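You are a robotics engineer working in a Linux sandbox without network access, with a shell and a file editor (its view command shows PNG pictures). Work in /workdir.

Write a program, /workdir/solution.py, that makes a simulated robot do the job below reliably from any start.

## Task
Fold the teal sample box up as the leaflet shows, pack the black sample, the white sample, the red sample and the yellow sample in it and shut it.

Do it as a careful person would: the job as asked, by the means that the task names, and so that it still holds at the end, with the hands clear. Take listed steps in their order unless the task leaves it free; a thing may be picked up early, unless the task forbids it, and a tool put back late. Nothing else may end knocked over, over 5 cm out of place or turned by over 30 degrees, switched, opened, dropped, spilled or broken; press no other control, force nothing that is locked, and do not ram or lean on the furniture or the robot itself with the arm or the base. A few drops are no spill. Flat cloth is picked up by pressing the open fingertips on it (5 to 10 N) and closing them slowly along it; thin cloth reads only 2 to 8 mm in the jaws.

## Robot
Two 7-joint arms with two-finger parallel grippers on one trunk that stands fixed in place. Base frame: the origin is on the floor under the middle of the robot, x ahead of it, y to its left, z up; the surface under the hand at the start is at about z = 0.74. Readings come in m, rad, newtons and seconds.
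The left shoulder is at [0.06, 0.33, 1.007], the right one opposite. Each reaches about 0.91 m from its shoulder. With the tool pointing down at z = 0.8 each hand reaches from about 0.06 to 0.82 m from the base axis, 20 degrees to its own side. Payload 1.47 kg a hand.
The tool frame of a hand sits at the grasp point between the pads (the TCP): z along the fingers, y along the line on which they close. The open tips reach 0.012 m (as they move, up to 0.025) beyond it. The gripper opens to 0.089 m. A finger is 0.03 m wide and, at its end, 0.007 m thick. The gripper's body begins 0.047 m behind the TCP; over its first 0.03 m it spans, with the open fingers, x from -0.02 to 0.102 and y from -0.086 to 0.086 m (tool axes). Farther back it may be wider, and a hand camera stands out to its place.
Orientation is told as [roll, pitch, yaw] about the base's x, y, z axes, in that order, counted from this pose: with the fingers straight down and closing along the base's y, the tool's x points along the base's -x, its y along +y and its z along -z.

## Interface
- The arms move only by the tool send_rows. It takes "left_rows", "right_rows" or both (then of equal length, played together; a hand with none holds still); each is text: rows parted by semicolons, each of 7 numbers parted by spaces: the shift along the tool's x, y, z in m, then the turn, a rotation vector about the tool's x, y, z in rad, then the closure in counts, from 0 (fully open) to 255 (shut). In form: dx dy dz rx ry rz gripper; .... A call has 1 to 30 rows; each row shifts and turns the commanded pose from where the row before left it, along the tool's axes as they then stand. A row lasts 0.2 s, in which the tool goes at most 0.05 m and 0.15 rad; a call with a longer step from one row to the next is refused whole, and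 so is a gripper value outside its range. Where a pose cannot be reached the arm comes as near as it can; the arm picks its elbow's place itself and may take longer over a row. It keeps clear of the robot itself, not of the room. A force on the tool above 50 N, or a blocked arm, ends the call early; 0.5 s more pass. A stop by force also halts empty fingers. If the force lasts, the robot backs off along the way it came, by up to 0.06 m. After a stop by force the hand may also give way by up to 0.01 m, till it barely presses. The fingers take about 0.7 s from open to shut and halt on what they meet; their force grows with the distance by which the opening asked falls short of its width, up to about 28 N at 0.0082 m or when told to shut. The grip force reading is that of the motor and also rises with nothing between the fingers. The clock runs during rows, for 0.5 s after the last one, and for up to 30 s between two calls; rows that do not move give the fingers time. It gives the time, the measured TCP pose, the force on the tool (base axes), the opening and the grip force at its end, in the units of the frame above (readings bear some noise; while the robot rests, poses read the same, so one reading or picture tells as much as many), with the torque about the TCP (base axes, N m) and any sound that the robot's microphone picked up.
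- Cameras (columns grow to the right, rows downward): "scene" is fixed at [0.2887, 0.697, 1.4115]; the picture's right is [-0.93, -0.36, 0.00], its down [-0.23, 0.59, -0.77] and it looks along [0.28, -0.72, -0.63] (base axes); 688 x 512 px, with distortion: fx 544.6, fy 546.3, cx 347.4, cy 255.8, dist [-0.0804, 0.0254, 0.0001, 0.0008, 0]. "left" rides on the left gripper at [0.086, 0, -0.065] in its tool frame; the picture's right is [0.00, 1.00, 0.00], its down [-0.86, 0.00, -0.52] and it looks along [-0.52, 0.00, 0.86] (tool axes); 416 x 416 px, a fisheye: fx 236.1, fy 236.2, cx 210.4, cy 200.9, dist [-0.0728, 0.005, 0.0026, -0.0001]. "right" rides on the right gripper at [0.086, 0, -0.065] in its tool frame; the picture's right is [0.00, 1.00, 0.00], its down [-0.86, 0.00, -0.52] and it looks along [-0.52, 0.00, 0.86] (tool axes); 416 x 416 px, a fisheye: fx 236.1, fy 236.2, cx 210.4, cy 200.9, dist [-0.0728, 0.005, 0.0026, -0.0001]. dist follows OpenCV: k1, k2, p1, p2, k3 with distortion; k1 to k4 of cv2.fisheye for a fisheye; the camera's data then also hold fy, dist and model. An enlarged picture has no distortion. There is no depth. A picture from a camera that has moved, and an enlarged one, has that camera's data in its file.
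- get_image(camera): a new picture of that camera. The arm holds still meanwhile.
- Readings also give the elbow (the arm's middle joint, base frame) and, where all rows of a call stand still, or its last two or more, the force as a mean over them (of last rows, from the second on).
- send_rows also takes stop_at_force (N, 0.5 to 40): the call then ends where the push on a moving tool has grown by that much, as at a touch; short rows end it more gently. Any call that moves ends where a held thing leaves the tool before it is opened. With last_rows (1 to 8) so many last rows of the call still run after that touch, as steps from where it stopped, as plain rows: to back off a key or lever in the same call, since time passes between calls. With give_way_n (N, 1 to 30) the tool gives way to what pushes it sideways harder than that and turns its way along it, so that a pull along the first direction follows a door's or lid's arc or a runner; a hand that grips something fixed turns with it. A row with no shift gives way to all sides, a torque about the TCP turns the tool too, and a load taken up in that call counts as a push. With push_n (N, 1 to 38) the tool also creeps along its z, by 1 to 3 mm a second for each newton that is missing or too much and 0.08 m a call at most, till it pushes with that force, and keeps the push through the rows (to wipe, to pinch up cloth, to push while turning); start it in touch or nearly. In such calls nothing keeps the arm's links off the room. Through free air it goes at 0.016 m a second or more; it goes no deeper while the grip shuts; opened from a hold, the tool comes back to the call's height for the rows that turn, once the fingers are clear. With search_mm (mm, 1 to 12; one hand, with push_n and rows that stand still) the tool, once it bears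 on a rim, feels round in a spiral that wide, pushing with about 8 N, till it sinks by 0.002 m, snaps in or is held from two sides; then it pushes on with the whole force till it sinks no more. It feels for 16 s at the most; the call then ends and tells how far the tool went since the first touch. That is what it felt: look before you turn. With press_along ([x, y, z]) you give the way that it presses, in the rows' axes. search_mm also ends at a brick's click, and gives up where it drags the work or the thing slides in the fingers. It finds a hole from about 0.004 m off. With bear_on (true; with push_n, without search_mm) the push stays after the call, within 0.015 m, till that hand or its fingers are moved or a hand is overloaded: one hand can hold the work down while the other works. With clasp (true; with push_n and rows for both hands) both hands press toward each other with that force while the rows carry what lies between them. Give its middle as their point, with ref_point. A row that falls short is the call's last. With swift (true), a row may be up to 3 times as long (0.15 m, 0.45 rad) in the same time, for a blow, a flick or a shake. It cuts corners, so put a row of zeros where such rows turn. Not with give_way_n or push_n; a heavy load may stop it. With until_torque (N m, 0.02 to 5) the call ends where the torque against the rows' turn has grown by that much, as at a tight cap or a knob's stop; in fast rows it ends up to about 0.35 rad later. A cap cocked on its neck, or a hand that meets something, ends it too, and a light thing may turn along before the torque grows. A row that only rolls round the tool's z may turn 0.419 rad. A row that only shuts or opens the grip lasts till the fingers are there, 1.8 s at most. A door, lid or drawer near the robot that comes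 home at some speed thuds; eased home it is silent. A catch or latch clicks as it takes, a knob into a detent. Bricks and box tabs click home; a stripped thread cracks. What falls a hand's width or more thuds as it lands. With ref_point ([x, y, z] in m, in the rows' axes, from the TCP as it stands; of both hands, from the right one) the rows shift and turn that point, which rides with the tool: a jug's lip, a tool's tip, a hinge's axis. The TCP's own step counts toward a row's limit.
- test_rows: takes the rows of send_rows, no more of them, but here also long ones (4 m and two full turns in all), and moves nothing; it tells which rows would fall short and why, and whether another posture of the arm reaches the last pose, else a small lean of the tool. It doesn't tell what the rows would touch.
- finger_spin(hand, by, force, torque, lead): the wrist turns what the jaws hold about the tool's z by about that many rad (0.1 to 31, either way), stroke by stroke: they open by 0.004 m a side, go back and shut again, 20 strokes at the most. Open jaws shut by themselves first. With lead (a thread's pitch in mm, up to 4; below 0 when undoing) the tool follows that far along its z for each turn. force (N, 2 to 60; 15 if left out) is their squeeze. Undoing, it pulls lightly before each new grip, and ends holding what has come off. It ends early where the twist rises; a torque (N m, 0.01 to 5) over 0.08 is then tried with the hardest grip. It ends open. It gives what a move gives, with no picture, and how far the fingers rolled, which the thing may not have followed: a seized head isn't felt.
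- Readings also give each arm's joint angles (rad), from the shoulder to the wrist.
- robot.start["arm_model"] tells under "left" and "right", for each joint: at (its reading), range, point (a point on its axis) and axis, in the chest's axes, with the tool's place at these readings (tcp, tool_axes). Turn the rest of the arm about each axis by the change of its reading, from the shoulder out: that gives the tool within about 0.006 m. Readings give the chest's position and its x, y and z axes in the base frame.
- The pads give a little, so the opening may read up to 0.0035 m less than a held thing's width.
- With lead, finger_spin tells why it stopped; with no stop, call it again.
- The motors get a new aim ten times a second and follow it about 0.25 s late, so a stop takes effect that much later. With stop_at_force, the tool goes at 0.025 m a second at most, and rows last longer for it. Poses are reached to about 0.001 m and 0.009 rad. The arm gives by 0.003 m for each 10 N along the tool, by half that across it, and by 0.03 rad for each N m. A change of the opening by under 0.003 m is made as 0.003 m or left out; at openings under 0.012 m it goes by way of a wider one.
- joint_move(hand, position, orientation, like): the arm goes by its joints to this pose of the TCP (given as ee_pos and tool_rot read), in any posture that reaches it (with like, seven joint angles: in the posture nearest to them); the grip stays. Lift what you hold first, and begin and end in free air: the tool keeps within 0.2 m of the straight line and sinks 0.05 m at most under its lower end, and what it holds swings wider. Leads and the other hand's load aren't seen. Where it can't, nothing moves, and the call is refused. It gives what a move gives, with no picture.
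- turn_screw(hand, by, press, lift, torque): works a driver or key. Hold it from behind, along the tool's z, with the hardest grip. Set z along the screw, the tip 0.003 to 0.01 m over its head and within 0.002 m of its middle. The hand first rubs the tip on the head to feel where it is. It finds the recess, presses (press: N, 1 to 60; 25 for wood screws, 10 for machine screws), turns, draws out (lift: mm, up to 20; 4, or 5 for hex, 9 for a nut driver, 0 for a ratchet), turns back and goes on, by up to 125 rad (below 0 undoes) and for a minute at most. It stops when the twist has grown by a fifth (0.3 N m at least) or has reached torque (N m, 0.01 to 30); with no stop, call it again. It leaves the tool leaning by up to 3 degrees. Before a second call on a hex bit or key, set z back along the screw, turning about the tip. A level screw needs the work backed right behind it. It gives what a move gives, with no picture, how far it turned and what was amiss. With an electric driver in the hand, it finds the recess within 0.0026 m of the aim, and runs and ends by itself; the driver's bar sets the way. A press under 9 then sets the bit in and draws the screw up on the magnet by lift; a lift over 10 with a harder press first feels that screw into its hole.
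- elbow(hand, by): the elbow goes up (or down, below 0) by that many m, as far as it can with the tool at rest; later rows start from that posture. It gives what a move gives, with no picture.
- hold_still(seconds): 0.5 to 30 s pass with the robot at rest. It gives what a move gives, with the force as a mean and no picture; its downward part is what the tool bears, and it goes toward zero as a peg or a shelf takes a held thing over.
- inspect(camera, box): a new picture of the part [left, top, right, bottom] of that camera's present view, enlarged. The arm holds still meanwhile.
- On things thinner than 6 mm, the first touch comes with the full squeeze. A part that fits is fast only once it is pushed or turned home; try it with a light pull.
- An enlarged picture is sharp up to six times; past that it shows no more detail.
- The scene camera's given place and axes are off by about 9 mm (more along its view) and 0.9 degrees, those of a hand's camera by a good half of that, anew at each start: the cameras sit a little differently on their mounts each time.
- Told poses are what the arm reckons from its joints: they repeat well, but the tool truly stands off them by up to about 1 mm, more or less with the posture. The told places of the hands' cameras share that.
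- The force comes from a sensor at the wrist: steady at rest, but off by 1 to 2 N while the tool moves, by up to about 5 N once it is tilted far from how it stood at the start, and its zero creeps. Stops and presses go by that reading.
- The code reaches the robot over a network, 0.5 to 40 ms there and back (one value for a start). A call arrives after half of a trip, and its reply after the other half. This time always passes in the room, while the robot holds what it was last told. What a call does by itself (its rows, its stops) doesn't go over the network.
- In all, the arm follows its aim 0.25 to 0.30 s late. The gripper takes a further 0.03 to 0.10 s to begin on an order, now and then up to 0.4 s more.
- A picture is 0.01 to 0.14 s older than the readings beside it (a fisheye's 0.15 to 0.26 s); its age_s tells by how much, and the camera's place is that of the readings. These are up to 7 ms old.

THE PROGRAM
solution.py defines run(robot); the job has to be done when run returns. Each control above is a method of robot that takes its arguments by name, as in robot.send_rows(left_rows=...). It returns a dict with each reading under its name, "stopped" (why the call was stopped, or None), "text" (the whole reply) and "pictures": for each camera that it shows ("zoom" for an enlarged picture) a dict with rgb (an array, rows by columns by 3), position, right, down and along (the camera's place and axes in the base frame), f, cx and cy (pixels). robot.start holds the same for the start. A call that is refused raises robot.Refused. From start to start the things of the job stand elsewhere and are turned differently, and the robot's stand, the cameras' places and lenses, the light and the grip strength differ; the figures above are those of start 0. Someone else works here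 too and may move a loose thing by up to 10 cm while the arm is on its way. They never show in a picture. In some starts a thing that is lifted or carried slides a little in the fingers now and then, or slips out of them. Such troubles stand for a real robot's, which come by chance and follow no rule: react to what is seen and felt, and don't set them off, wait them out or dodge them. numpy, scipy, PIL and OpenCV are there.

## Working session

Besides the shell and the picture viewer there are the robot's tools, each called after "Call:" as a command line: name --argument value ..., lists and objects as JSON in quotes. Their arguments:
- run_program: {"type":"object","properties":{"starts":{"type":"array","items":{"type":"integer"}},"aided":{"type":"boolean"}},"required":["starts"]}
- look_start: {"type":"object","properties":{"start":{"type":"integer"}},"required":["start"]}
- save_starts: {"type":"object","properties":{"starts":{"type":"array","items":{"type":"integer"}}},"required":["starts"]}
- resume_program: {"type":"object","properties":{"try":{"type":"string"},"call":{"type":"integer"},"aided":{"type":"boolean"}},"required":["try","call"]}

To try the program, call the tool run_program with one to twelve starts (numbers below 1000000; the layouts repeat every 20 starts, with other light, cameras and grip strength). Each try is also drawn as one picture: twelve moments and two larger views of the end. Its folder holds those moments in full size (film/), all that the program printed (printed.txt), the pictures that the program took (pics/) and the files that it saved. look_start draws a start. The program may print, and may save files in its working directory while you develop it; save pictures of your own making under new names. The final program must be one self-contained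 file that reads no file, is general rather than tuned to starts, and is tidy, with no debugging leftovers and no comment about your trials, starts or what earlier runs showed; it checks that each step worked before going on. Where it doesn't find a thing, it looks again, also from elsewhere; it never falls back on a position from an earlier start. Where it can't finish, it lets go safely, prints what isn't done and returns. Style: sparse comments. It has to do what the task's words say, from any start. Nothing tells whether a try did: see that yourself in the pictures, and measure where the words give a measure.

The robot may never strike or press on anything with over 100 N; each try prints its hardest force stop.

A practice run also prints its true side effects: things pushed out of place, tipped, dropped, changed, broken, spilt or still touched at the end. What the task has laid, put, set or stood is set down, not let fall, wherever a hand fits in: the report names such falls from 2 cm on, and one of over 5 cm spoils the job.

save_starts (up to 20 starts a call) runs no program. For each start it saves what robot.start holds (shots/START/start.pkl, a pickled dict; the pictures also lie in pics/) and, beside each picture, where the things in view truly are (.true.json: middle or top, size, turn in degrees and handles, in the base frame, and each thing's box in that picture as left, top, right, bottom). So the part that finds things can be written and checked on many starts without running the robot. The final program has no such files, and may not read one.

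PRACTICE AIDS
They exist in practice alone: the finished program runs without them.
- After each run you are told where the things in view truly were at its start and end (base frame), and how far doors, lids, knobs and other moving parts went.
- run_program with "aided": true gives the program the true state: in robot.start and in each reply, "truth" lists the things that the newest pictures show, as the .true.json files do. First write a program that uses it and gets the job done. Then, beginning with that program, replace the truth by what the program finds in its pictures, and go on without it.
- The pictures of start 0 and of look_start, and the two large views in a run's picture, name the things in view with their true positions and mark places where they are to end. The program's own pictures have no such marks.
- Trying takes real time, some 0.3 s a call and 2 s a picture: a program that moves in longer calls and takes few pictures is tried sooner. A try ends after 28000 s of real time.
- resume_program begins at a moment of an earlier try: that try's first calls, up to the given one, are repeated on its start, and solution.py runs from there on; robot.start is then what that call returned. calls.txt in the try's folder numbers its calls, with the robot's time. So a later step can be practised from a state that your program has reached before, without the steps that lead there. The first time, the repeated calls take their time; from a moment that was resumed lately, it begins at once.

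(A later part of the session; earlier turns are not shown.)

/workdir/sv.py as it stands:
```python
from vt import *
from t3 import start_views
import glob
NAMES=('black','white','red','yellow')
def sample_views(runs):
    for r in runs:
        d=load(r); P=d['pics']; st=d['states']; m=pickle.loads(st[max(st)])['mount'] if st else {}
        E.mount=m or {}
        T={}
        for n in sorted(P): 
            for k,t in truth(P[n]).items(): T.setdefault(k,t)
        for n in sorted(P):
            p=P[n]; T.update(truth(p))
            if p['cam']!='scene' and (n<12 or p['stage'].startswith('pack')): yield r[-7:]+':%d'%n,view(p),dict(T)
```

```bash
cd /workdir && sed -n 1,420p job.py
```

```text
SLOTS = {'black': (36.5, 33), 'white': (-36.5, 33), 'red': (36.5, -25), 'yellow': (-36.5, -25)}
INSET = 28.0
GRIP = 51.0


def U(a):
    """The direction at this angle from the box's y, seen from its side."""
    return V(0, cos(a), sin(a))


def W(a):
    return V(0, -cos(a), sin(a))


def pusher(frame, hinge, e, length, a, tilt=20.0, low=10.0, bite=3.0, camera=-1):
    """Shut fingers, leaning toward e, whose narrow side holds at angle a a panel that lay along e."""
    along, out = cos(a) * e + sin(a) * UP, sin(a) * e - cos(a) * UP
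    back, side = sin(tilt) * e + cos(tilt) * UP, cos(tilt) * e - sin(tilt) * UP
    if a < 90 - tilt:
        bite *= min(1, (90 - tilt - a) / 30) if bite > 0 else 1
        corner = hinge + (length - bite) * along + 1.5 * out - (low - 3) * back + 3 * side
    else:
        corner = hinge + (length - low + 3) * along + 4.5 * out
    return frame.tip(corner + 12 * side - 3 * back, lean(e, tilt) @ camera_toward(camera * e))


def steps(*states, size=6.0):
    """States between the given ones, at most `size` apart."""
    states = np.array(states, float)
    out = [states[0]]
    for a, b in zip(states, states[1:]):
        out += list(np.linspace(a, b, int(np.ceil(np.max(np.abs(b - a)) / size + 1e-9)) + 1)[1:])
    return out


class Job:
    def __init__(self, robot):
        self.arms = Arms(robot)
        self.eyes = Eyes(self.arms)
        self.angles = dict.fromkeys(CREASES, 0.0)
        self.box = self.table = self.holder = None
        self.unloaded = 0.0
        self.station = -60.0
        self.follows = 0.6
        self.samples = {}
        self.lid_hand, self.front_hand = 'left', 'right'

    def outward(self, hand):
        return Y if hand == self.lid_hand else -Y

    def look(self, hand, *free, shift=8.0):
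        """Find the card anew, with these creases at any angle; failing that, more widely and from higher up."""
        start, state = self.arms.aim[hand], None
        for away in (0, 70, 130):
            if away:
                self.arms.go(hand, within_reach(hand, start.moved(away * UP)))
            view = self.eyes.view(hand)
            loose = [name for name in CREASES if name in free or away and self.angles[name] > 15]
            for reach in sorted({shift, 110}):
                state = state or self.eyes.fit(view, state_of(self.box, self.angles), loose, reach)
            if state:
                self.box, self.angles = frame_of(state), {name: state[name] for name in CREASES}
                return away and self.arms.go(hand, start)
        raise Trouble('the box is not to be seen')

    def hover(self, hand, x, y, camera, height=125.0, opening=0.0):
        pose = self.box.tip((x, y, height), camera_toward(camera), opening)
        way = [pose]
        if self.arms.aim[hand].R[:, 0] @ pose.R[:, 0] < 0.7:
            aside = self.box.R @ self.outward(hand) * 90
            way = [self.arms.aim[hand].moved(aside), pose.moved(aside), pose]
        self.arms.travel(hand, *way, height=min(height, 125))

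    def park(self, hand, height=260.0):
        pose = Frame.flat(self.table.origin[0] + 40, 400 * SIDE[hand]).tip((0, 0, 260), camera_toward(Y * SIDE[hand]), OPEN)
        self.arms.travel(hand, pose, height=height)

    def hold(self, hand, x, y, tilt, opening=0.0, camera=None, newtons=22):
        """Press the card on the table at this spot, unless the hand is there already."""
        e = self.outward(hand)
        pose = self.box.tip((x, y, 3), lean(e, tilt) @ camera_toward(e if camera is None else camera), opening)
        now = self.arms.aim[hand]
        if self.holder == hand and np.linalg.norm((now.p - pose.p)[:2]) < 17 and np.abs(now.R - pose.R).max() < 0.1:
            return self.arms.keep_pressing(hand, self.unloaded + newtons)
        self.release()
        self.arms.travel(hand, pose.moved(35 * UP).above(70), height=90)
        self.arms.go(hand, pose.moved(60 * UP))
        self.holder = hand
        self.unloaded = self.arms.press(hand, pose, newtons)

    def hold_base(self, x=0.0):
        if self.angles['inner wall'] > 80:
            self.hold(self.front_hand, x, -30, 20)
        else:
            self.hold(self.lid_hand, x, 40, 30)

    def release(self):
        hand, self.holder = self.holder, None
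        if hand:
            self.arms.shift(hand, 20 * UP, step=5)

    def inset(self, y):
        return self.table.local(self.box.world((0, y, 0)))[0]

    def line_up(self, looker, y, inset=INSET, along=None, within=5):
        """Slide the card till its middle line at y lies this far from the table's edge, and the base at `along`."""
        for _ in range(10):
            off = V(inset - self.inset(y), 0 if along is None else along - self.table.local(self.box.origin)[1], 0)
            if abs(off[0]) < within and abs(off[1]) < 15:
                return
            self.hold_base(12 if off[0] < -12 else 0)
            d = self.table.R @ off * min(1, 45 / np.linalg.norm(off))
            self.arms.keep_pressing(self.holder, self.unloaded + 14)
            self.arms.rub(self.holder, self.arms.aim[self.holder].moved(d), self.unloaded + 14)
            self.box = self.box.moved(0.7 * d)
            self.look(looker, shift=35)
        raise Trouble('the card does not slide on the table')

    def clear_of_robot(self, looker, y):
        """Leave room for the fingers between the near panels and the robot's stand."""
        if self.box.world((0, y, 0))[0] < 360:
            self.line_up(looker, y, min(372 - self.table.origin[0], 90), within=8)

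    def overview(self, y):
        """Two pictures of each half of the table."""
        views = {hand: [] for hand in SIDE}
        for x in (470, 630):
            for hand, side in SIDE.items():
                self.arms.travel(hand, Pose(V(x, y * side, TABLE + 340), camera_toward(Y * side) @ DOWN, OPEN), height=280)
            for hand in SIDE:
                views[hand].append(self.eyes.view(hand))
        return views

    def spot_samples(self, views):
        """The strongest spot of each colour, with its strength."""
        spots = [spot for hand, side in SIDE.items() for spot in
                 self.eyes.spot_samples(views[hand], self.table, np.arange(220, 980, 3.0), np.arange(-450, 450, 3.0) + 320 * side)]
        return {name: (strength, Frame(point, np.eye(3))) for strength, point, name in sorted(spots, key=lambda spot: spot[0]) if name}

    def survey(self):
        best = dict.fromkeys(SLOTS, (0, None))
        for y in (400, 280, 500):
            views = self.overview(y)
            both = views['left'] + views['right']
            self.box = self.box or self.eyes.find_blank(both)
            if self.box:
                self.table = self.table or self.eyes.find_edge(both, np.arange(200, self.box.origin[0], 2.5), np.arange(-10, 10.1, 1))
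            if self.table:
                best.update({name: spot for name, spot in self.spot_samples(views).items() if spot[0] > best[name][0]})
            if all(best[name][0] > SURE[name] for name in SLOTS):
                break
        self.samples = {name: sample for name, (_, sample) in best.items()}
        if None in self.samples.values():
            raise Trouble('the blank, the table edge or a sample is not to be found')
        self.table = Frame.flat(*self.table.origin[:2], self.table.yaw, self.box.mirror)
        self.lid_hand, self.front_hand = ('left', 'right')[::self.box.mirror]
        return both

    def workplace(self):
        """A place along the table's edge where card and hands keep clear of the samples' boards."""
        spots = self.table.local([sample.origin for sample in self.samples.values()])[:, :2]
        used = np.float32([(0, -190), (120, -190), (175, -135), (205, -45), (205, 250), (120, 315), (0, 315)])

        def cost(y):
            gap = min(-cv2.pointPolygonTest(used, (float(p[0]), float(p[1] - y)), True) for p in spots)
            return abs(y + 60) - 10 * min(gap, 100)
        return min(np.arange(-130.0, 11, 5), key=cost)

    def drag(self, within, skew):
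        """Bring the flat blank to the workplace under two fingertips; it turns with them only while it slides."""
        middle = V(0, 55, 0)
        hand = 'left' if self.box.world(middle)[1] > 0 else 'right'
        self.park(OTHER[hand])
        twist = yaw = 0
        for _ in range(10):
            self.arms.travel(hand, within_reach(hand, self.box.tip(middle + 230 * UP, camera_toward(X), OPEN)), height=150)
            self.look(hand, shift=40)
            if abs(twist) > 3:
                self.follows = np.clip((self.follows + 2 * (self.box.yaw - yaw) / twist) / 3, 0.25, 1)
            start, yaw, turn = self.box.world(middle), self.box.yaw, self.table.yaw - self.box.yaw
            off = V(INSET + np.clip(4 * abs(turn) - 60, 0, 100), self.station, 0) + middle - self.table.local(start)
            if abs(off[0]) < within and abs(off[1]) < 14 and abs(turn) < skew:
                return hand
            move, twist = self.table.R @ (off + np.clip(0.3 * off, -6, 6)), np.clip(turn / self.follows, -55, 55)
            pose = self.box.tip(middle + 3 * UP, camera_toward(X), OPEN)
            self.arms.go(hand, pose.moved(25 * UP))
            self.arms.press(hand, pose, 13)
            legs = 2 + int(abs(twist) / 9)
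            sway = self.box.R @ Y * min(4 * abs(twist), 25)
            way = [self.arms.aim[hand].turned(start, rz(twist * k / legs)).moved(move * k / legs + sway * (-1) ** k * (k < legs))
                   for k in range(1, legs + 1)]
            self.arms.go(hand, *way, way[-1].moved(15 * UP), step=12, turn=3)
            self.box = self.box.turned(start, rz(twist * self.follows)).moved(0.75 * move)
        raise Trouble('the blank does not follow the fingers')

    def calibrate(self, first):
        """Learn from the flat blank how the cameras sit on the hands."""
        views = []
        for hand in (first, OTHER[first]):
            for x, y, height, camera in ((20, 130, 200, Y), (0, 50, 260, X), (20, -30, 170, -Y))[::int(self.outward(hand)[1])]:
                self.arms.travel(hand, self.box.tip((x, y, height), camera_toward(camera), OPEN), height=150)
                views.append(self.eyes.view(hand))
            self.park(hand)
        self.box = self.eyes.calibrate(views, self.box, self.angles)
        return views

    def set_up(self):
        views = self.survey()
        self.station = self.workplace()
        views += self.calibrate(self.drag(18, 5))
        for view in views:
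            view.mounted(self.eyes.mount[view.hand])
        edge = self.eyes.find_edge(views, self.table.origin[0] + np.arange(-30, 30), self.table.yaw + np.arange(-2, 2.1, 0.25))
        self.table = Frame.flat(*edge.origin[:2], edge.yaw, self.box.mirror)
        hand = self.drag(4.5, 1.5)
        if hand != self.lid_hand:
            self.park(hand)

    def fold(self, hand, frame, hinge, e, length, start, top, hold=0.0, camera=-1):
        def at(a, bite=3.0):
            low = np.interp(a, (0, 20, 50, 80), (11, 16, 16, 10))
            return pusher(frame, hinge, e, length, a, np.interp(a, (120, 160), (20, 12)), low, bite, camera)
        first = max(0.0, min(start, 0.45 * start + 18))
        clear = at(first, -14)
        self.arms.go(hand, clear.moved(45 * UP))
        self.arms.feel(hand, clear)
        way = [at(a) for a in steps(first, top)]
        self.arms.go(hand, *way, step=5)
        if hold:
            self.arms.settle(hand, way[-1])
            self.arms.wait(hold)
        self.note(hand)
        back = [at(a) for a in steps(top, max(0.45 * (top - 20), 20), size=10)]
        self.arms.go(hand, *back, back[-1].moved(frame.R @ (8 * e + 50 * UP)), step=10)

    def seesaw(self, name, holder, worker, spot, hinge, length):
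        """Tip the card over the table's edge, so that the fingers get under a far panel and start its fold."""
        axis = np.cross(self.table.R[:, 0], UP)
        for _ in range(3):
            self.hover(worker, 110, hinge[1] + 65 * self.outward(worker)[1], -X)
            self.line_up(worker, spot, within=8)
            self.hold(holder, 17 - self.inset(spot), spot, 10, OPEN, newtons=30)
            self.look(worker, name, shift=12)
            level = self.arms.aim[holder]
            self.arms.go(holder, level.turned(self.table.origin, rot(axis, 8.5)), turn=1)
            self.arms.keep_pressing(holder, self.unloaded + 31)
            self.note(holder)
            self.fold(worker, self.box.turned(self.table.origin, rot(axis, 6)), hinge, X, length, self.angles[name], 80)
            self.arms.go(holder, level, turn=1)
            self.angles[name] = 35
            self.look_at_fold(worker, name, hinge)
            self.release()
            if self.angles[name] > 24:
                return
        raise Trouble(f'the {name} does not come up')

    def look_at_fold(self, hand, name, hinge):
        s = np.sign(hinge[0])
        self.hover(hand, 110 * s, hinge[1] + 65 * self.outward(hand)[1], -s * X)
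        ears = [name.replace('side', ear) for ear in ('front ear', 'back ear')] if name.endswith('side') and self.angles[name] > 60 else []
        self.look(hand, name, *ears, shift=12)

    def stand_up(self, name, hand, hinge, length, least, top):
        """Overfold a side or a wing till it stays upright by itself."""
        e = X * np.sign(hinge[0])
        self.look_at_fold(hand, name, hinge)
        for _ in range(4):
            self.fold(hand, self.box, hinge, e, length, self.angles[name], top, hold=12)
            self.angles[name] = least
            self.look_at_fold(hand, name, hinge)
            if self.angles[name] >= least:
                return
            if self.angles[name] > 60:
                top = min(top + (least - self.angles[name]) / 0.65, 175)
        raise Trouble(f'the {name} does not stay up')

    def sides(self):
        hinges = {end: V(86.3 * s, -35, 1.5) for end, s in ENDS.items()}
        self.arms.travel(self.lid_hand, self.box.tip((0, 90, 125), camera_toward(Y), OPEN), height=125)
        self.seesaw('far side', self.lid_hand, self.front_hand, 25, hinges['far'], 48.4)
        for end in ('far', 'near'):
            if end == 'near':
                self.clear_of_robot(self.front_hand, 0)
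            self.hold_base()
            self.stand_up(end + ' side', self.front_hand, hinges[end], 48.4, 86, 151)

    def ears(self, hand, which):
        """The inner finger sweeps each ear round; the outer one backs the side."""
        e = self.outward(hand)
        names = [f'{end} {which} ear' for end in ENDS]
        self.hover(hand, 0, 95 * e[1], e, opening=62)
        self.look(hand, *names, shift=12)
        for name, s in zip(names, ENDS.values()):
            def at(b, off=0.0):
                q = V(86.3 * s, 0, 20) + 73.2 * e + np.interp(b, (90, 165), (35, 45)) * (cos(b) * e - s * sin(b) * X)
                q += (1.5 + off) * (sin(b) * e + s * cos(b) * X) + 15 * e + s * np.interp(b, (0, 35, 80, 100), (12, 7, 7, 0)) * X
                opening = np.clip(87.8 - s * q[0] + np.interp(b, (100, 130), (10, 0)), 13, 62) if b > 90 else 62
                return self.box.tip(q, camera_toward(e), opening, -s * X)
            top = 156
            for _ in range(4):
                first = max(0, self.angles[name] - 25)
                clear = at(first, 36 if first == 0 else 0)
                self.arms.go(hand, clear.moved(45 * UP))
                self.arms.feel(hand, clear)
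                self.arms.go(hand, *[at(b) for b in steps(first, top)], step=6)
                self.arms.wait(1.5)
                self.note(hand)
                self.arms.go(hand, *[at(b) for b in (145, 120, 100, 92)], at(92, 12), at(92, 12).moved(50 * UP), step=8)
                self.hover(hand, 0, 95 * e[1], e, opening=62)
                self.angles[name] = 86
                self.look(hand, name, name.split()[0] + ' side')
                if self.angles[name] >= 82:
                    break
                if self.angles[name] > 60:
                    top = min(top + (86 - self.angles[name]) / 0.6, 168)
            else:
                raise Trouble(f'the {name} does not stay in')

    def front_ears(self):
        self.ears(self.front_hand, 'front')

    def front_wall(self):
        hand, names = self.front_hand, ('front wall', 'wall top', 'inner wall')
        self.line_up(hand, -150)
        self.hold_base()
        self.fold(hand, self.box, V(-62, -76.5, 1.5), -Y, 104.8, 0, 70, camera=1)
        self.hover(hand, 0, -150, -Y, 150)
        self.angles['front wall'] = 30
        self.look(hand, 'front wall')
        if self.angles['front wall'] < 15:
            raise Trouble('the front wall does not come up')

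        def at(a, over, bite=3.0):
            angle = a + over
            bend = V(0, -76.5, 1.5) + 48 * W(a) + 6.8 * W(a + min(over * over / 90, 96)) + 24 * sin(max(angle - 160, 0)) * W(angle - 90)
            return pusher(self.box, bend, -Y, np.interp(angle, (140, 165), (46.7, 66)), angle, low=13, bite=bite, camera=1)
        start = (self.angles['front wall'] - 3, 2)
        self.arms.go(hand, at(*start, -14).moved(30 * UP))
        self.arms.feel(hand, at(*start, -14))
        self.arms.go(hand, *[at(*s) for s in steps(start, (70, 12), (90, 15), (90, 50), (89, 80), (90, 104))], step=5)
        self.note(hand)
        way = [at(*s) for s in steps((90, 104), (80, 85), (60, 65), (42, 45), size=8)]
        self.arms.go(hand, *way, way[-1].moved(self.box.R @ V(0, -10, 50)), step=8)
        self.hover(hand, 0, -130, X, 160, 62)
        self.angles.update(zip(names, (50, 50, 2)))
        self.look(hand, *names[:2])

    def roll(self):
        """Bring the inner wall over and down between the fingers, pinch it home and seat its tabs."""
        hand, Q = self.front_hand, camera_toward(X)

        def over(a, bent):
            angle = a + bent
            tilt = np.interp(angle, (195, 262), (40, 0))
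            q = V(0, -76.5, 1.5) + 48 * W(a) + 6.8 * W(a + min(bent, 90)) + 35 * W(angle) + 1.5 * W(angle - 90)
            q -= U(tilt) * np.interp(angle, (125, 155), (7, 0))
            opening = (q[1] + 78) / cos(tilt) + np.interp(angle, (180, 215), (6, 0)) if angle > 180 else 62
            return self.box.tip(q, lean(-Y, tilt) @ Q, min(opening, 62), Y)

        def down(angle, tilt, depth):
            q = V(0, -76.5, 49.5) + 6.8 * W(185) + depth * W(angle) + 1.5 * W(angle - 90)
            opening = (q[1] + 78) / cos(tilt) if tilt > 0 else (q - V(0, -78, 50)) @ U(tilt)
            return self.box.tip(q, lean(-Y, tilt) @ Q, opening, Y)
        start = (self.angles['front wall'] - 7, self.angles['wall top'] + 1)
        clear = over(*start).moved(self.box.R @ (-20 * Y))
        self.arms.go(hand, clear.moved(40 * UP))
        self.arms.feel(hand, clear)
        self.arms.go(hand, *[over(*s) for s in steps(start, (55, 58), (75, 70), (90, 85), (90, 120), size=4)], step=4)
        self.note(hand)
        self.arms.go(hand, *[down(*s) for s in ((225, 15, 37), (235, 2, 40), (245, -8, 42))], step=2, turn=3)
        self.note(hand)
        for s in ((252, -7, 42), (258, -4, 42), (264, -1, 41), (270, 2, 41)):
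            self.arms.go(hand, down(*s), step=1.5, turn=1)
        self.note(hand)
        self.arms.grip(hand, 0)
        for _ in range(4):
            self.note(hand)
            if self.arms.pose(hand).opening < 11.5:
                break
            for tilt in (-6, 4):
                self.arms.go(hand, down(270, tilt, 41).opened(0), turn=2)
        else:
            raise Trouble('the inner wall does not go home')
        self.arms.grip(hand, 30)
        self.arms.shift(hand, 70 * UP, step=10)
        self.arms.grip(hand, 0)
        self.angles.update({name: 90.0 for name in CREASES if name.endswith(('side', 'front ear', 'front wall', 'top', 'inner wall'))})
        self.hover(hand, 0, -71, X)
        self.look(hand)
        seat = self.box.tip((0, -72, 52), Q)
        self.arms.go(hand, seat.moved(25 * UP))
        self.arms.press(hand, seat, 20)
        self.arms.shift(hand, 30 * UP, step=10)
        self.hover(hand, 0, -71, X)
        self.look(hand, 'front wall')
        if self.angles['front wall'] < 85:
            raise Trouble('the front wall is not locked')

    def back_ears(self):
        self.release()
        self.hover(self.lid_hand, 0, 170, Y)
        self.hold_base()
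        self.ears(self.lid_hand, 'back')

    def lid_pusher(self, x, length, wall, lid=0.0, bite=4.0, camera=1):
        tilt = np.interp(wall, (0, 70), (45, 35))
        if lid == 0:
            return pusher(self.box, V(x, 76.5, 1.5), Y, length, wall, tilt, 14, bite, camera)
        return pusher(self.box, V(x, 76.5, 49.6), Y, length - 48.1, 90 + lid, tilt, 14, bite, camera)

    def raise_lid(self, x, length, gap, hold):
        hand = self.lid_hand
        self.hover(hand, 0, 240, -Y)
        self.look(hand, 'back wall', shift=12)
        self.line_up(hand, 280)
        self.hold_base()

        def at(wall, lid=0.0, bite=4.0):
```

```bash
cd /workdir && sed -n 421,900p job.py; cat dev.py; cat x3.py
```

```text
            return self.lid_pusher(x, length, wall, lid, bite, -1)
        start = max(self.angles['back wall'] - 1, 0)
        self.arms.go(hand, at(start, 0, -gap).moved(70 * UP))
        self.arms.feel(hand, at(start, 0, -gap))
        self.arms.go(hand, *[at(*s) for s in steps((start, 0), (90, 0), (90, 20), size=4)], step=10)
        self.arms.wait(hold)
        self.note(hand)
        way = [at(*s) for s in steps((90, 20), (90, 0), (40, 0), size=10)]
        self.arms.go(hand, *way, way[-1].moved(self.box.R @ V(0, 40, 30)), step=15)
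        self.angles.update({'back wall': 42, 'lid': 5})
        self.arms.travel(hand, self.box.tip((0, 200, 250), camera_toward(X)), height=250)
        self.look(hand, 'back wall')
        if self.angles['back wall'] < 25:
            raise Trouble('the back wall does not come up')

    def back_wall(self):
        """Crease the back wall, then lay the lid down again as a backing for its wings and flap."""
        hand = self.lid_hand
        self.hover(hand, 0, 200, -Y)
        self.line_up(hand, 280, along=self.station - 70)
        self.raise_lid(-55, 232.5, 16, 0.5)

        def at(a):
            return self.box.tip(V(0, 76.5, 1.5) + 175 * U(a) + (1.5 + 7 * sin(a)) * U(a + 90), camera_toward(X))
        self.arms.go(hand, at(self.angles['back wall'] + 14))
        self.arms.go(hand, *[at(a) for a in steps(self.angles['back wall'] + 14, 5)], step=10)
        self.arms.press(hand, at(0), 8)
        self.arms.wait(10)
        self.arms.shift(hand, 50 * UP, step=10)
        self.hover(hand, 0, 260, X)
        self.angles.update({'back wall': 3, 'lid': 0})
        self.look(hand, 'back wall')

    def flap(self):
        hand = self.lid_hand
        self.hover(hand, 0, 310, Y)
        for _ in range(3):
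            self.line_up(hand, 290, within=7)
            self.hold(self.front_hand, 0, 205, 25, camera=X)
            self.angles['back wall'] = 0
            self.look(hand, shift=12)
            self.fold(hand, self.box, V(-56, 267.7, 1.5), Y, 41.3, 0, 100, camera=1)
            self.hover(hand, 0, 310, Y)
            self.angles['flap'] = 48
            self.look(hand, 'flap')
            if self.angles['flap'] > 30:
                return
        raise Trouble('the flap does not come up')

    def wings(self):
        hinges = {end: V(82 * s, 230, 1.5) for end, s in ENDS.items()}
        self.hold(self.front_hand, 0, 160, 25, camera=X)
        self.seesaw('far wing', self.front_hand, self.lid_hand, 152, hinges['far'], 41)
        for end in ('far', 'near'):
            if end == 'near':
                self.clear_of_robot(self.lid_hand, 230)
            self.hold(self.front_hand, 0, 160, 25, camera=X)
            self.stand_up(end + ' wing', self.lid_hand, hinges[end], 41, 90.5, 159)

    def open_box(self):
        self.hold_base()
        self.raise_lid(-60, 192, 45, 12)
        self.line_up(self.lid_hand, 0, 118, self.station, within=12)
        self.release()
        self.park(self.lid_hand)
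        self.hover(self.front_hand, 0, -20, -Y, 160)
        self.look(self.front_hand, 'back wall', shift=15)
        self.park(self.front_hand)

    def grasp_pose(self, hand, sample, height, opening):
        """Fingers across the sample's length, the camera outward, leaning to the shoulder as far as the reach needs."""
        d = sample.origin - shoulder(hand)
        camera = sample.R[:, 1] * np.sign(sample.R[:, 1] @ rz(heading(d) + SIDE[hand] * 70)[:, 0])
        for tilt in range(0, 31, 2):
            Q = lean(-rz(heading(d))[:, 0], tilt) @ camera_toward(camera)
            pose = Frame(sample.origin, np.eye(3)).tip((0, 0, 0), Q, opening)
            if spare_reach(hand, pose.moved(-pose.R[:, 2] * 110)) > 15:
                break
        return pose.moved(-pose.R[:, 2] * height)

    def reach_for(self, name):
        """Come close over a sample, following it if it has been moved."""
        height, misses = 110, 0
        for _ in range(12):
            old = self.samples[name]
            hand = 'left' if old.origin[1] > 0 else 'right'
            pose = self.grasp_pose(hand, old, height, OPEN).moved(((0, 0, 0), (-70, 0, 70), (40, 60 * SIDE[hand], 70))[misses % 3])
            far = np.linalg.norm((pose.p - self.arms.aim[hand].p)[:2]) > 130
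            self.arms.travel(hand, within_reach(hand, pose), height=200 * far)
            found = self.eyes.find_sample(self.eyes.view(hand), name, self.table, old.origin)
            self.samples[name] = found or old
            if found and height < 100 and np.linalg.norm(found.origin - old.origin) < 15:
                return hand
            misses = 0 if found else misses + 1
            height = 40 if found and height > 100 else 110
            if misses and misses % 3 == 0:
                self.park(hand)
                strength, sample = self.spot_samples(self.overview(430 - 40 * misses)).get(name, (0, None))
                self.samples[name] = sample if strength > 0.8 * SURE[name] else old
        raise Trouble(f'the {name} sample is not to be found')

    def take(self, name):
        for _ in range(3):
            hand = self.reach_for(name)
            sample = self.samples[name]
            opening = 69 if np.abs(self.box.local(sample.origin)).max() < 85 else 80
            slant = np.hypot(*self.grasp_pose(hand, sample, 0, 60).R[:2, 2])
            pose = self.grasp_pose(hand, sample, 14 * slant - 14.5, 60)
            self.arms.go(hand, self.grasp_pose(hand, sample, 12, opening), step=20)
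            blocked = self.arms.go(hand, pose.opened(opening), step=5, touch=6)
            if not blocked:
                self.arms.grip(hand, GRIP)
            self.note(hand)
            if not blocked and abs(self.arms.pose(hand).opening - 60) < 4:
                self.arms.shift(hand, -pose.R[:, 2] * 65, step=12, carrying=True)
                return hand
            self.arms.grip(hand, opening)
            self.arms.shift(hand, -pose.R[:, 2] * 65, step=12)
        raise Trouble(f'the {name} sample cannot be gripped')

    def stow(self, hand, name):
        """Carry the sample round the lid and set it down level in its place."""
        held = self.arms.aim[hand]
        pitch = np.degrees(np.arcsin(held.R[2, 0]))

        def at(height):
            put = self.box.tip((*SLOTS[name], 7 + height), camera_toward(-Y), 60)
            return put.turned(put.p + put.R[:, 2] * overhang(60), rot(put.R[:, 1], pitch)).opened(GRIP)
        if np.linalg.norm((held.p - self.box.origin)[:2]) > 120:
            height = 200 if hand == self.lid_hand else 130
            beside = within_reach(hand, at(height).moved(self.box.R @ ((130 - SLOTS[name][0]) * X)))
            turning = V(beside.p[0], 380 * SIDE[hand], beside.p[2])
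            self.arms.go(hand, held._replace(p=turning), beside._replace(p=turning), beside, step=30, carrying=True)
        self.arms.go(hand, at(130), step=30, carrying=True)
        box = self.box
        self.look(hand, shift=20)
        if np.linalg.norm(self.box.origin - box.origin) < 7 and abs(self.box.yaw - box.yaw) < 3:
            self.box = box
        self.arms.go(hand, at(130), at(55), step=20, carrying=True)
        if self.arms.go(hand, at(22), step=5, touch=4, carrying=True):
            raise Trouble(f'something is in the way of the {name} sample')
        self.arms.go(hand, at(-3), step=2, touch=2, carrying=True)
        self.note(hand)
        self.arms.grip(hand, 66)
        self.arms.shift(hand, 60 * UP, step=10)
        self.arms.shift(hand, 70 * UP)
        self.samples[name] = Frame(self.box.world((*SLOTS[name], 21)), rz(self.box.yaw))

    def pack(self, name):
        hand = self.take(name)
        self.stow(hand, name)
        lying = self.eyes.lying_sample(self.eyes.view(hand), self.samples[name].origin)
        print(lying and np.round(self.box.local(lying.origin)))
        self.park(hand)

    def shut(self):
        lid_hand, hand = self.lid_hand, self.front_hand
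        self.arms.travel(hand, self.box.tip((0, -20, 170), camera_toward(-Y)), height=250)
        self.look(hand, 'back wall', shift=20)
        self.hover(hand, 0, -190, -Y, 200)

        def behind(wall, lid=0.0):
            return self.lid_pusher(-40, 192, wall, lid, 3)

        def on_flap(lid, flap, off=0.0):
            angle = 90 + lid + flap
            axis = np.interp(angle, (188, 275), (92, 120))
            corner = V(0, 76.5, 49.6) + 143.1 * U(90 + lid) + 24 * U(angle) + (4.5 + off) * U(angle - 90)
            return self.box.tip(corner + 12 * U(axis + 90) - 3 * U(axis), lean(Y, 90 - axis) @ camera_toward(-Y))

        def backstop(off):
            return pusher(self.box, V(0, 76.5 + off, 1.5), Y, 48, 90, low=9, camera=1)
        start = self.angles['back wall'] - 4
        self.arms.travel(lid_hand, behind(start).moved(self.box.R @ (55 * Y)), height=240)
        self.arms.feel(lid_hand, behind(start))
        self.arms.go(lid_hand, *[behind(*s) for s in steps((start, 0), (90, 0), (90, 51), size=4)], step=10)
        self.note(lid_hand)
        self.arms.go(hand, on_flap(50, 48, 30))
        self.arms.go(hand, *[on_flap(*s) for s in steps((50, 48), (51, 76))], step=6)
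        self.arms.go(lid_hand, behind(90, 51).moved(self.box.R @ V(0, 15, 15)), backstop(30).moved(100 * UP), backstop(30), step=20)
        self.arms.go(lid_hand, backstop(0), step=4)
        self.note(hand)
        self.arms.go(hand, *[on_flap(*s) for s in steps((51, 76), (56, 90), (62, 104), (69, 112), size=3)], step=6)
        self.note(hand)
        self.arms.go(hand, *[on_flap(*s) for s in steps((69, 112), (74, 110), (76, 106), size=2)], step=4)
        self.note(hand)
        self.arms.go(hand, on_flap(76, 106, 8), on_flap(76, 106, 15).moved(10 * UP), step=3)
        self.arms.shift(hand, 40 * UP, step=15)
        self.arms.go(hand, self.box.tip((0, -45, 100), camera_toward(-Y)), step=15)
        self.arms.feel(hand, self.box.tip((0, -45, 52), camera_toward(-Y)), step=3, limit=8)
        self.arms.wait(5)
        self.note(hand)
        self.arms.shift(hand, 20 * UP, step=5)
        self.arms.go(lid_hand, backstop(20), backstop(60).moved(100 * UP), step=10)
        self.park(lid_hand)
        self.hover(hand, 0, -20, -Y, 160)
        self.angles.update({'back wall': 88, 'lid': 91, 'flap': 88})
        self.look(hand, 'lid')
        self.park(hand)

    def stages(self):
        stages = [('setting the blank at the table edge', self.set_up), ('the sides', self.sides), ('the front ears', self.front_ears),
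                  ('the front wall', self.front_wall), ('rolling the inner wall in', self.roll), ('the back ears', self.back_ears),
                  ('the back wall', self.back_wall), ('the flap', self.flap), ('the wings', self.wings), ('raising the lid', self.open_box)]
        stages += [(f'packing the {name} sample', lambda name=name: self.pack(name)) for name in SLOTS]
        return stages + [('shutting the lid', self.shut)]


import pickle, traceback
def truth(r): return {t['name'].replace('teal sample box ', ''): t for t in r.get('truth') or []}
def true_name(k, m):
    n, f = ('left', 'right')[::m]
    return k.replace('near', n).replace('far', f).replace('wing', 'lid wing').replace('flap', 'lid flap')
def true_angles(r, B): T = truth(r); return {k: T[true_name(k, B.mirror)]['now'] for k in CREASES if true_name(k, B.mirror) in T}
def true_sample(t): return Frame(V(*t['centre']) * 1000 + 9 * UP, rz(t['yaw']))
def true_frame(r, old):
    T = truth(r); ys = []
    for k, off in (('left side', 90), ('right side', 90), ('front wall', 0), ('back wall', 0), ('lid', 0), ('lid flap', 0), ('wall top', 0), ('inner wall', 0)):
        if k in T: ys.append(heading(T[k]['axis']) - off)
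    b = T.get('teal sample box'); y0 = b['yaw'] if b else old.yaw + (180 if old.mirror < 0 else 0)
    if not ys: return old
    yaw = y0 + np.mean([wrap(y - y0, 180) for y in ys] + ([0] * 4 if b else []))
    os_ = [V(*b['centre'][:2])] if b else []
    for k, v in (('left side', (-86.3, 0)), ('right side', (86.3, 0)), ('front wall', (0, -76.5)), ('back wall', (0, 76.5))):
        if k in T: os_.append(V(*T[k]['pivot'][:2]) - rz(yaw)[:2, :2] @ V(*v) / 1000)
    if not os_: return old
    return Frame.flat(*np.mean(os_, 0) * 1000, wrap(yaw, 180), 1 if cos(yaw) > 0 else -1)
def short(k): return ''.join(w[0] for w in k.split()).upper()
class Dev(Job):
    shown = {}
    def state(s):
        t = true_angles(s.arms.now, s.box); ch = {k: v for k, v in t.items() if abs(v - s.shown.get(k, 0)) > 1.5}; s.shown.update(ch)
        b = truth(s.arms.now).get('teal sample box', {})
        return ' '.join('%s=%.0f' % (short(k), v) for k, v in ch.items()) + (' tilt%d' % b['tilt'] if b.get('tilt') else '')
    def note(s, hand): print('  *%d %s F%s w%.1f' % (N[0], s.state(), np.round(s.arms.force(hand)).astype(int), s.arms.pose(hand).opening))
    def look(s, hand, *free, **k):
        before = (s.box, dict(s.angles)); n0 = N[0] + 1
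        try: Job.look(s, hand, *free, **k)
        finally:
            LOOKS.append(dict(n=n0, hand=hand, free=free, k=k, box=(before[0].origin, before[0].R), angles=before[1], stage=STAGE[0])); s.keep()
        T = true_frame(s.arms.now, s.box); t = true_angles(s.arms.now, s.box); e = T.local(s.box.origin)
        err = ' '.join('%s:%.0f(%+.0f)' % (short(f), s.angles[f], s.angles[f] - t[f] if f in t else 99) for f in free)
        print('  %d%s in%.0f y%.0f %.1f e(%.1f %.1f %.1f) s%.2f %s | %s' % (N[0], '' if N[0] == n0 else ' AGAIN', s.inset(0), s.table.local(s.box.origin)[1], s.box.yaw - s.table.yaw, e[0], e[1], s.box.yaw - T.yaw, s.eyes.last[0], err, s.state()))
    def set_up(s):
        Job.set_up(s); print('  edge %.1f %.2f station %d' % (s.table.origin[0], s.table.yaw, s.station), {h[0]: np.round(m, 1).tolist() for h, m in s.eyes.mount.items()})
    def survey(s):
        v = Job.survey(s); T = {}
        for p in PICS.values(): T.update(truth(p))
        print('  edge %.1f %.2f' % (s.table.origin[0], s.table.yaw), {k[0]: int(np.linalg.norm(f.origin - true_sample(T[k + ' sample']).origin)) for k, f in s.samples.items() if k + ' sample' in T}); return v
    def reach_for(s, name):
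        old = s.samples[name]; n0 = N[0]; h = Job.reach_for(s, name); t = truth(s.arms.now).get(name + ' sample'); f = s.samples[name]
        if t: print('  %d (%d calls) moved %.0f e' % (N[0], N[0] - n0, np.linalg.norm(old.origin - f.origin)), np.round(f.origin - true_sample(t).origin, 1), round(wrap(f.yaw - t['yaw'], 180)), np.round(s.eyes.last, 1))
        return h
    def stow(s, hand, name):
        n0 = N[0]
        try: Job.stow(s, hand, name)
        finally:
            rel = []
            for n in range(n0 - 1, N[0] + 1):
                t = truth(dict(truth=TRUTHS[n][0])).get(name + ' sample') if n in TRUTHS else None
                if t: p = Pose(*TRUTHS[n][1][hand]); rel.append((n, (V(*t['centre']) * 1000 - p.p) @ p.R, t['tilt']))
            print('   held', ' '.join('%d:%s/%d' % (n, np.round(r).astype(int), a) for i, (n, r, a) in enumerate(rel) if i == 0 or 1.5 < np.linalg.norm(r - rel[i - 1][1]) and n < N[0] - 1))
    def keep(s):
        if s.table: STATES[N[0]] = pickle.dumps(dict(box=(s.box.origin, s.box.R), table=(s.table.origin, s.table.R), station=s.station, holder=s.holder, unloaded=s.unloaded, angles=s.angles, samples={k: (v.origin, v.R) for k, v in s.samples.items()}, mount=getattr(s.eyes, 'mount', None), aim={h: tuple(p) for h, p in s.arms.aim.items()}))
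N = [0]; LOOKS = []; PICS = {}; STATES = {}; TRUTHS = {}; STAGE = ['']
def run(robot):
    job = Dev(robot); call = job.arms.call; first = 0
    def logged(name, **k):
        r = call(name, **k); N[0] += 1
        if name == 'get_image': PICS[N[0]] = dict(cam=k['camera'], pic=r['pictures'][k['camera']], truth=r.get('truth'), poses={h: tuple(job.arms.pose(h)) for h in SIDE}, aim={h: tuple(job.arms.aim[h]) for h in SIDE}, stage=STAGE[0])
        if r.get('truth'): TRUTHS[N[0]] = (r['truth'], {h: tuple(job.arms.pose(h)) for h in SIDE}, {h: job.arms.force(h) for h in SIDE})
        for l in r['text'].split('\n'):
            if name != 'get_image' and l.strip() and not l.startswith(('left_', 'right_', 'chest', 'time', 'left joints allow', 'right joints allow', 'stops so far')) and 'as much as was asked' not in l and 'left the tool' not in l: print('  NOTE[%d]' % N[0], l[:230])
        return r
    job.arms.call = logged
    if RESUME:
        N[0], first, st = RESUME; st = pickle.loads(st)
        job.box, job.table, job.angles = Frame(*st['box']), Frame(*st['table']), st['angles']; job.samples = {k: Frame(*v) for k, v in st['samples'].items()}
        job.station = st.get('station', -60.0); job.holder = st.get('holder', 'right'); job.unloaded = st.get('unloaded', -3.0); job.lid_hand, job.front_hand = ('left', 'right')[::job.box.mirror]; job.arms.aim = {h: Pose(*p) for h, p in st['aim'].items()}
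        if st['mount'] is not None: job.eyes.mount = st['mount']
    try:
        for i, (name, stage) in enumerate(job.stages()):
            if not first <= i < LAST: continue
            print('[%d] %s @%d' % (i, name, N[0])); STAGE[0] = name
            if job.box: job.keep()
            stage()
        print('DONE', N[0])
    except Trouble as e: print('TROUBLE', N[0], e, [f.name for f in traceback.extract_tb(e.__traceback__)][1:], job.state() if job.box else '')
    finally:
        if job.box: job.keep()
        pickle.dump(dict(looks=LOOKS, pics=PICS, states=STATES, truths=TRUTHS), open('dump.pkl', 'wb'))
def _inward(s):
    s.hover(s.front_hand, 0, -60, -Y, 160); s.line_up(s.front_hand, 0, 118, s.station, within=12); s.release(); s.park(s.lid_hand); s.park(s.front_hand)
def _pack(s, name):
    try: s.pack(name)
    except Slipped as e:
        print('SLIP', N[0], truth(s.arms.now).get(name + ' sample'), s.arms.now['text'][:0])
        for h in SIDE: s.eyes.view(h); s.park(h)
        print(truth(s.arms.now).get(name + ' sample'))
    t = truth(PICS[max(PICS)]).get(name + ' sample')
    if t: print('  lies', np.round(s.box.local(V(*t['centre']) * 1000)), round(wrap(t['yaw'] - s.box.yaw, 180)), t['tilt'])
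Dev.stages = lambda s: [('set', s.set_up), ('in', lambda: _inward(s))] + [(f'packing the {n} sample', lambda n=n: _pack(s, n)) for n in SLOTS]
```

```bash
cd /workdir && cat t7.py; cat data.py; cat vt.py; ls runs | tail -20; nproc
```

```text
from sv import *
for r,ns in (('runs/045_start16',(479,498,517,536)),('runs/046_start32',(136,155,174))):
    d=load(r); P=d['pics']; st=d['states']; E.mount=pickle.loads(st[max(st)])['mount'] or pickle.load(open('v/mount16.pkl','rb'))
    for n in ns:
        p=P[n]; k=p['stage'].split()[2]; tr=true_sample(truth(p)[k+' sample']); v=view(p); out=[]; t=time.time()
        for off,a in (((0,0,0),0),((0,7,-5),10),((2,-11,9),-15)):
            f=E.held_sample(v,Frame(tr.origin+off,rot(tr.R[:,0],a)@tr.R)); out.append(None if f is None else (np.round(f.origin-tr.origin).astype(int).tolist(),round(np.degrees(np.arcsin(f.R[2,1]))),round(float(E.last),1)))
        print(n,k,out,'%.1fs'%((time.time()-t)/3))
for tag,v,T in sample_views(['runs/045_start16','runs/046_start32']):
    if v.p[2]>1050: continue
    for k in NAMES:
        if k+' sample' not in T: continue
        tr=true_sample(T[k+' sample']); 
        if tr.origin[2]>775 or np.linalg.norm((tr.origin-v.p)[:2])>100 or not E.mount: continue
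        f=E.find_sample(v,k,Frame.flat(250,0),tr.origin+(8,-8,0)); c=E.last; g=E.find_sample(v,k,Frame.flat(250,0),tr.origin+(60,-70,0))
        print(tag,k,f and (np.round(f.origin-tr.origin).astype(int).tolist(),round(wrap(f.yaw-tr.yaw,180))),np.round(c,1),g and int(np.linalg.norm(g.origin-tr.origin)),end='; ')
import pickle, numpy as np, cv2
def load(run): return pickle.load(open(run+'/dump.pkl','rb'))
CHAIN=[('034',0,65),('038',65,146),('039',146,168),('041',168,225),('042',225,258),('043',258,370),('045',370,999)]
def chain16():
    out=dict(looks=[],pics={},states={})
    for r,a,b in CHAIN:
        d=load(f'runs/{r}_start16')
        out['looks']+=[l for l in d['looks'] if a<l['n']<=b]
        for k in ('pics','states'): out[k].update({n:v for n,v in d[k].items() if a<n<=b})
    return out
def sheet(imgs,path,cols=6,scale=0.5,labels=None):
    ims=[]
    for i,im in enumerate(imgs):
        im=cv2.resize(np.ascontiguousarray(im[:,:,::-1]),None,fx=scale,fy=scale,interpolation=cv2.INTER_AREA if scale<1 else cv2.INTER_LINEAR)
        if labels: cv2.putText(im,str(labels[i]),(2,12),0,0.42,(0,255,255),1)
        ims.append(im)
    h=max(i.shape[0] for i in ims); w=max(i.shape[1] for i in ims)
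    S=np.zeros((h*((len(ims)+cols-1)//cols),w*cols,3),'u1')
    for i,im in enumerate(ims): S[i//cols*h:i//cols*h+im.shape[0],i%cols*w:i%cols*w+im.shape[1]]=im
    cv2.imwrite(path,S)
import sys, time, pickle, numpy as np, cv2
from data import *
exec(''.join(open(p+'.py').read() for p in ('core','card','sight')))
src=open('dev.py').read(); exec(src[:src.index('class Dev')])
class FakeArms:
    def set(s,p): s.p=p; s.aim={h:Pose(*p['poses'][h]) for h in SIDE}
    def call(s,name,camera): return {'pictures':{camera:s.p['pic']}}
    def pose(s,h): return Pose(*s.p['poses'][h])
A=FakeArms(); E=Eyes(A)
def view(p,laden=False):
    A.set(p)
    if laden: A.aim[p['cam']]=A.aim[p['cam']].opened(54)
    return E.view(p['cam'])
def draw(v,state,scale=2):
    im=cv2.resize(v.picture['rgb'],None,fx=scale,fy=scale).copy(); w,P,o=E.model.edges(v,state); px,n,off=v.match(P,o,2)
    for q,f in zip(px,off): cv2.circle(im,tuple(int(round(((c+.5)*scale-.5)*16)) for c in q),16,(255,255,0) if np.isfinite(f) else (255,0,0),-1,cv2.LINE_AA,4)
    return im
def mk(B,angles): return {**dict.fromkeys(CREASES,0.0),**angles,'x':B.origin[0],'y':B.origin[1],'yaw':B.yaw,'mirror':B.mirror}
038_start16
039_start16
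040_start16
041_start16
042_start16
043_start16
044_start16
045_start16
046_start26
046_start32
046_start38
047_start21
047_start23
047_start28
047_start29
047_start30
047_start35
047_start46
047_start58
048_start30
2
```

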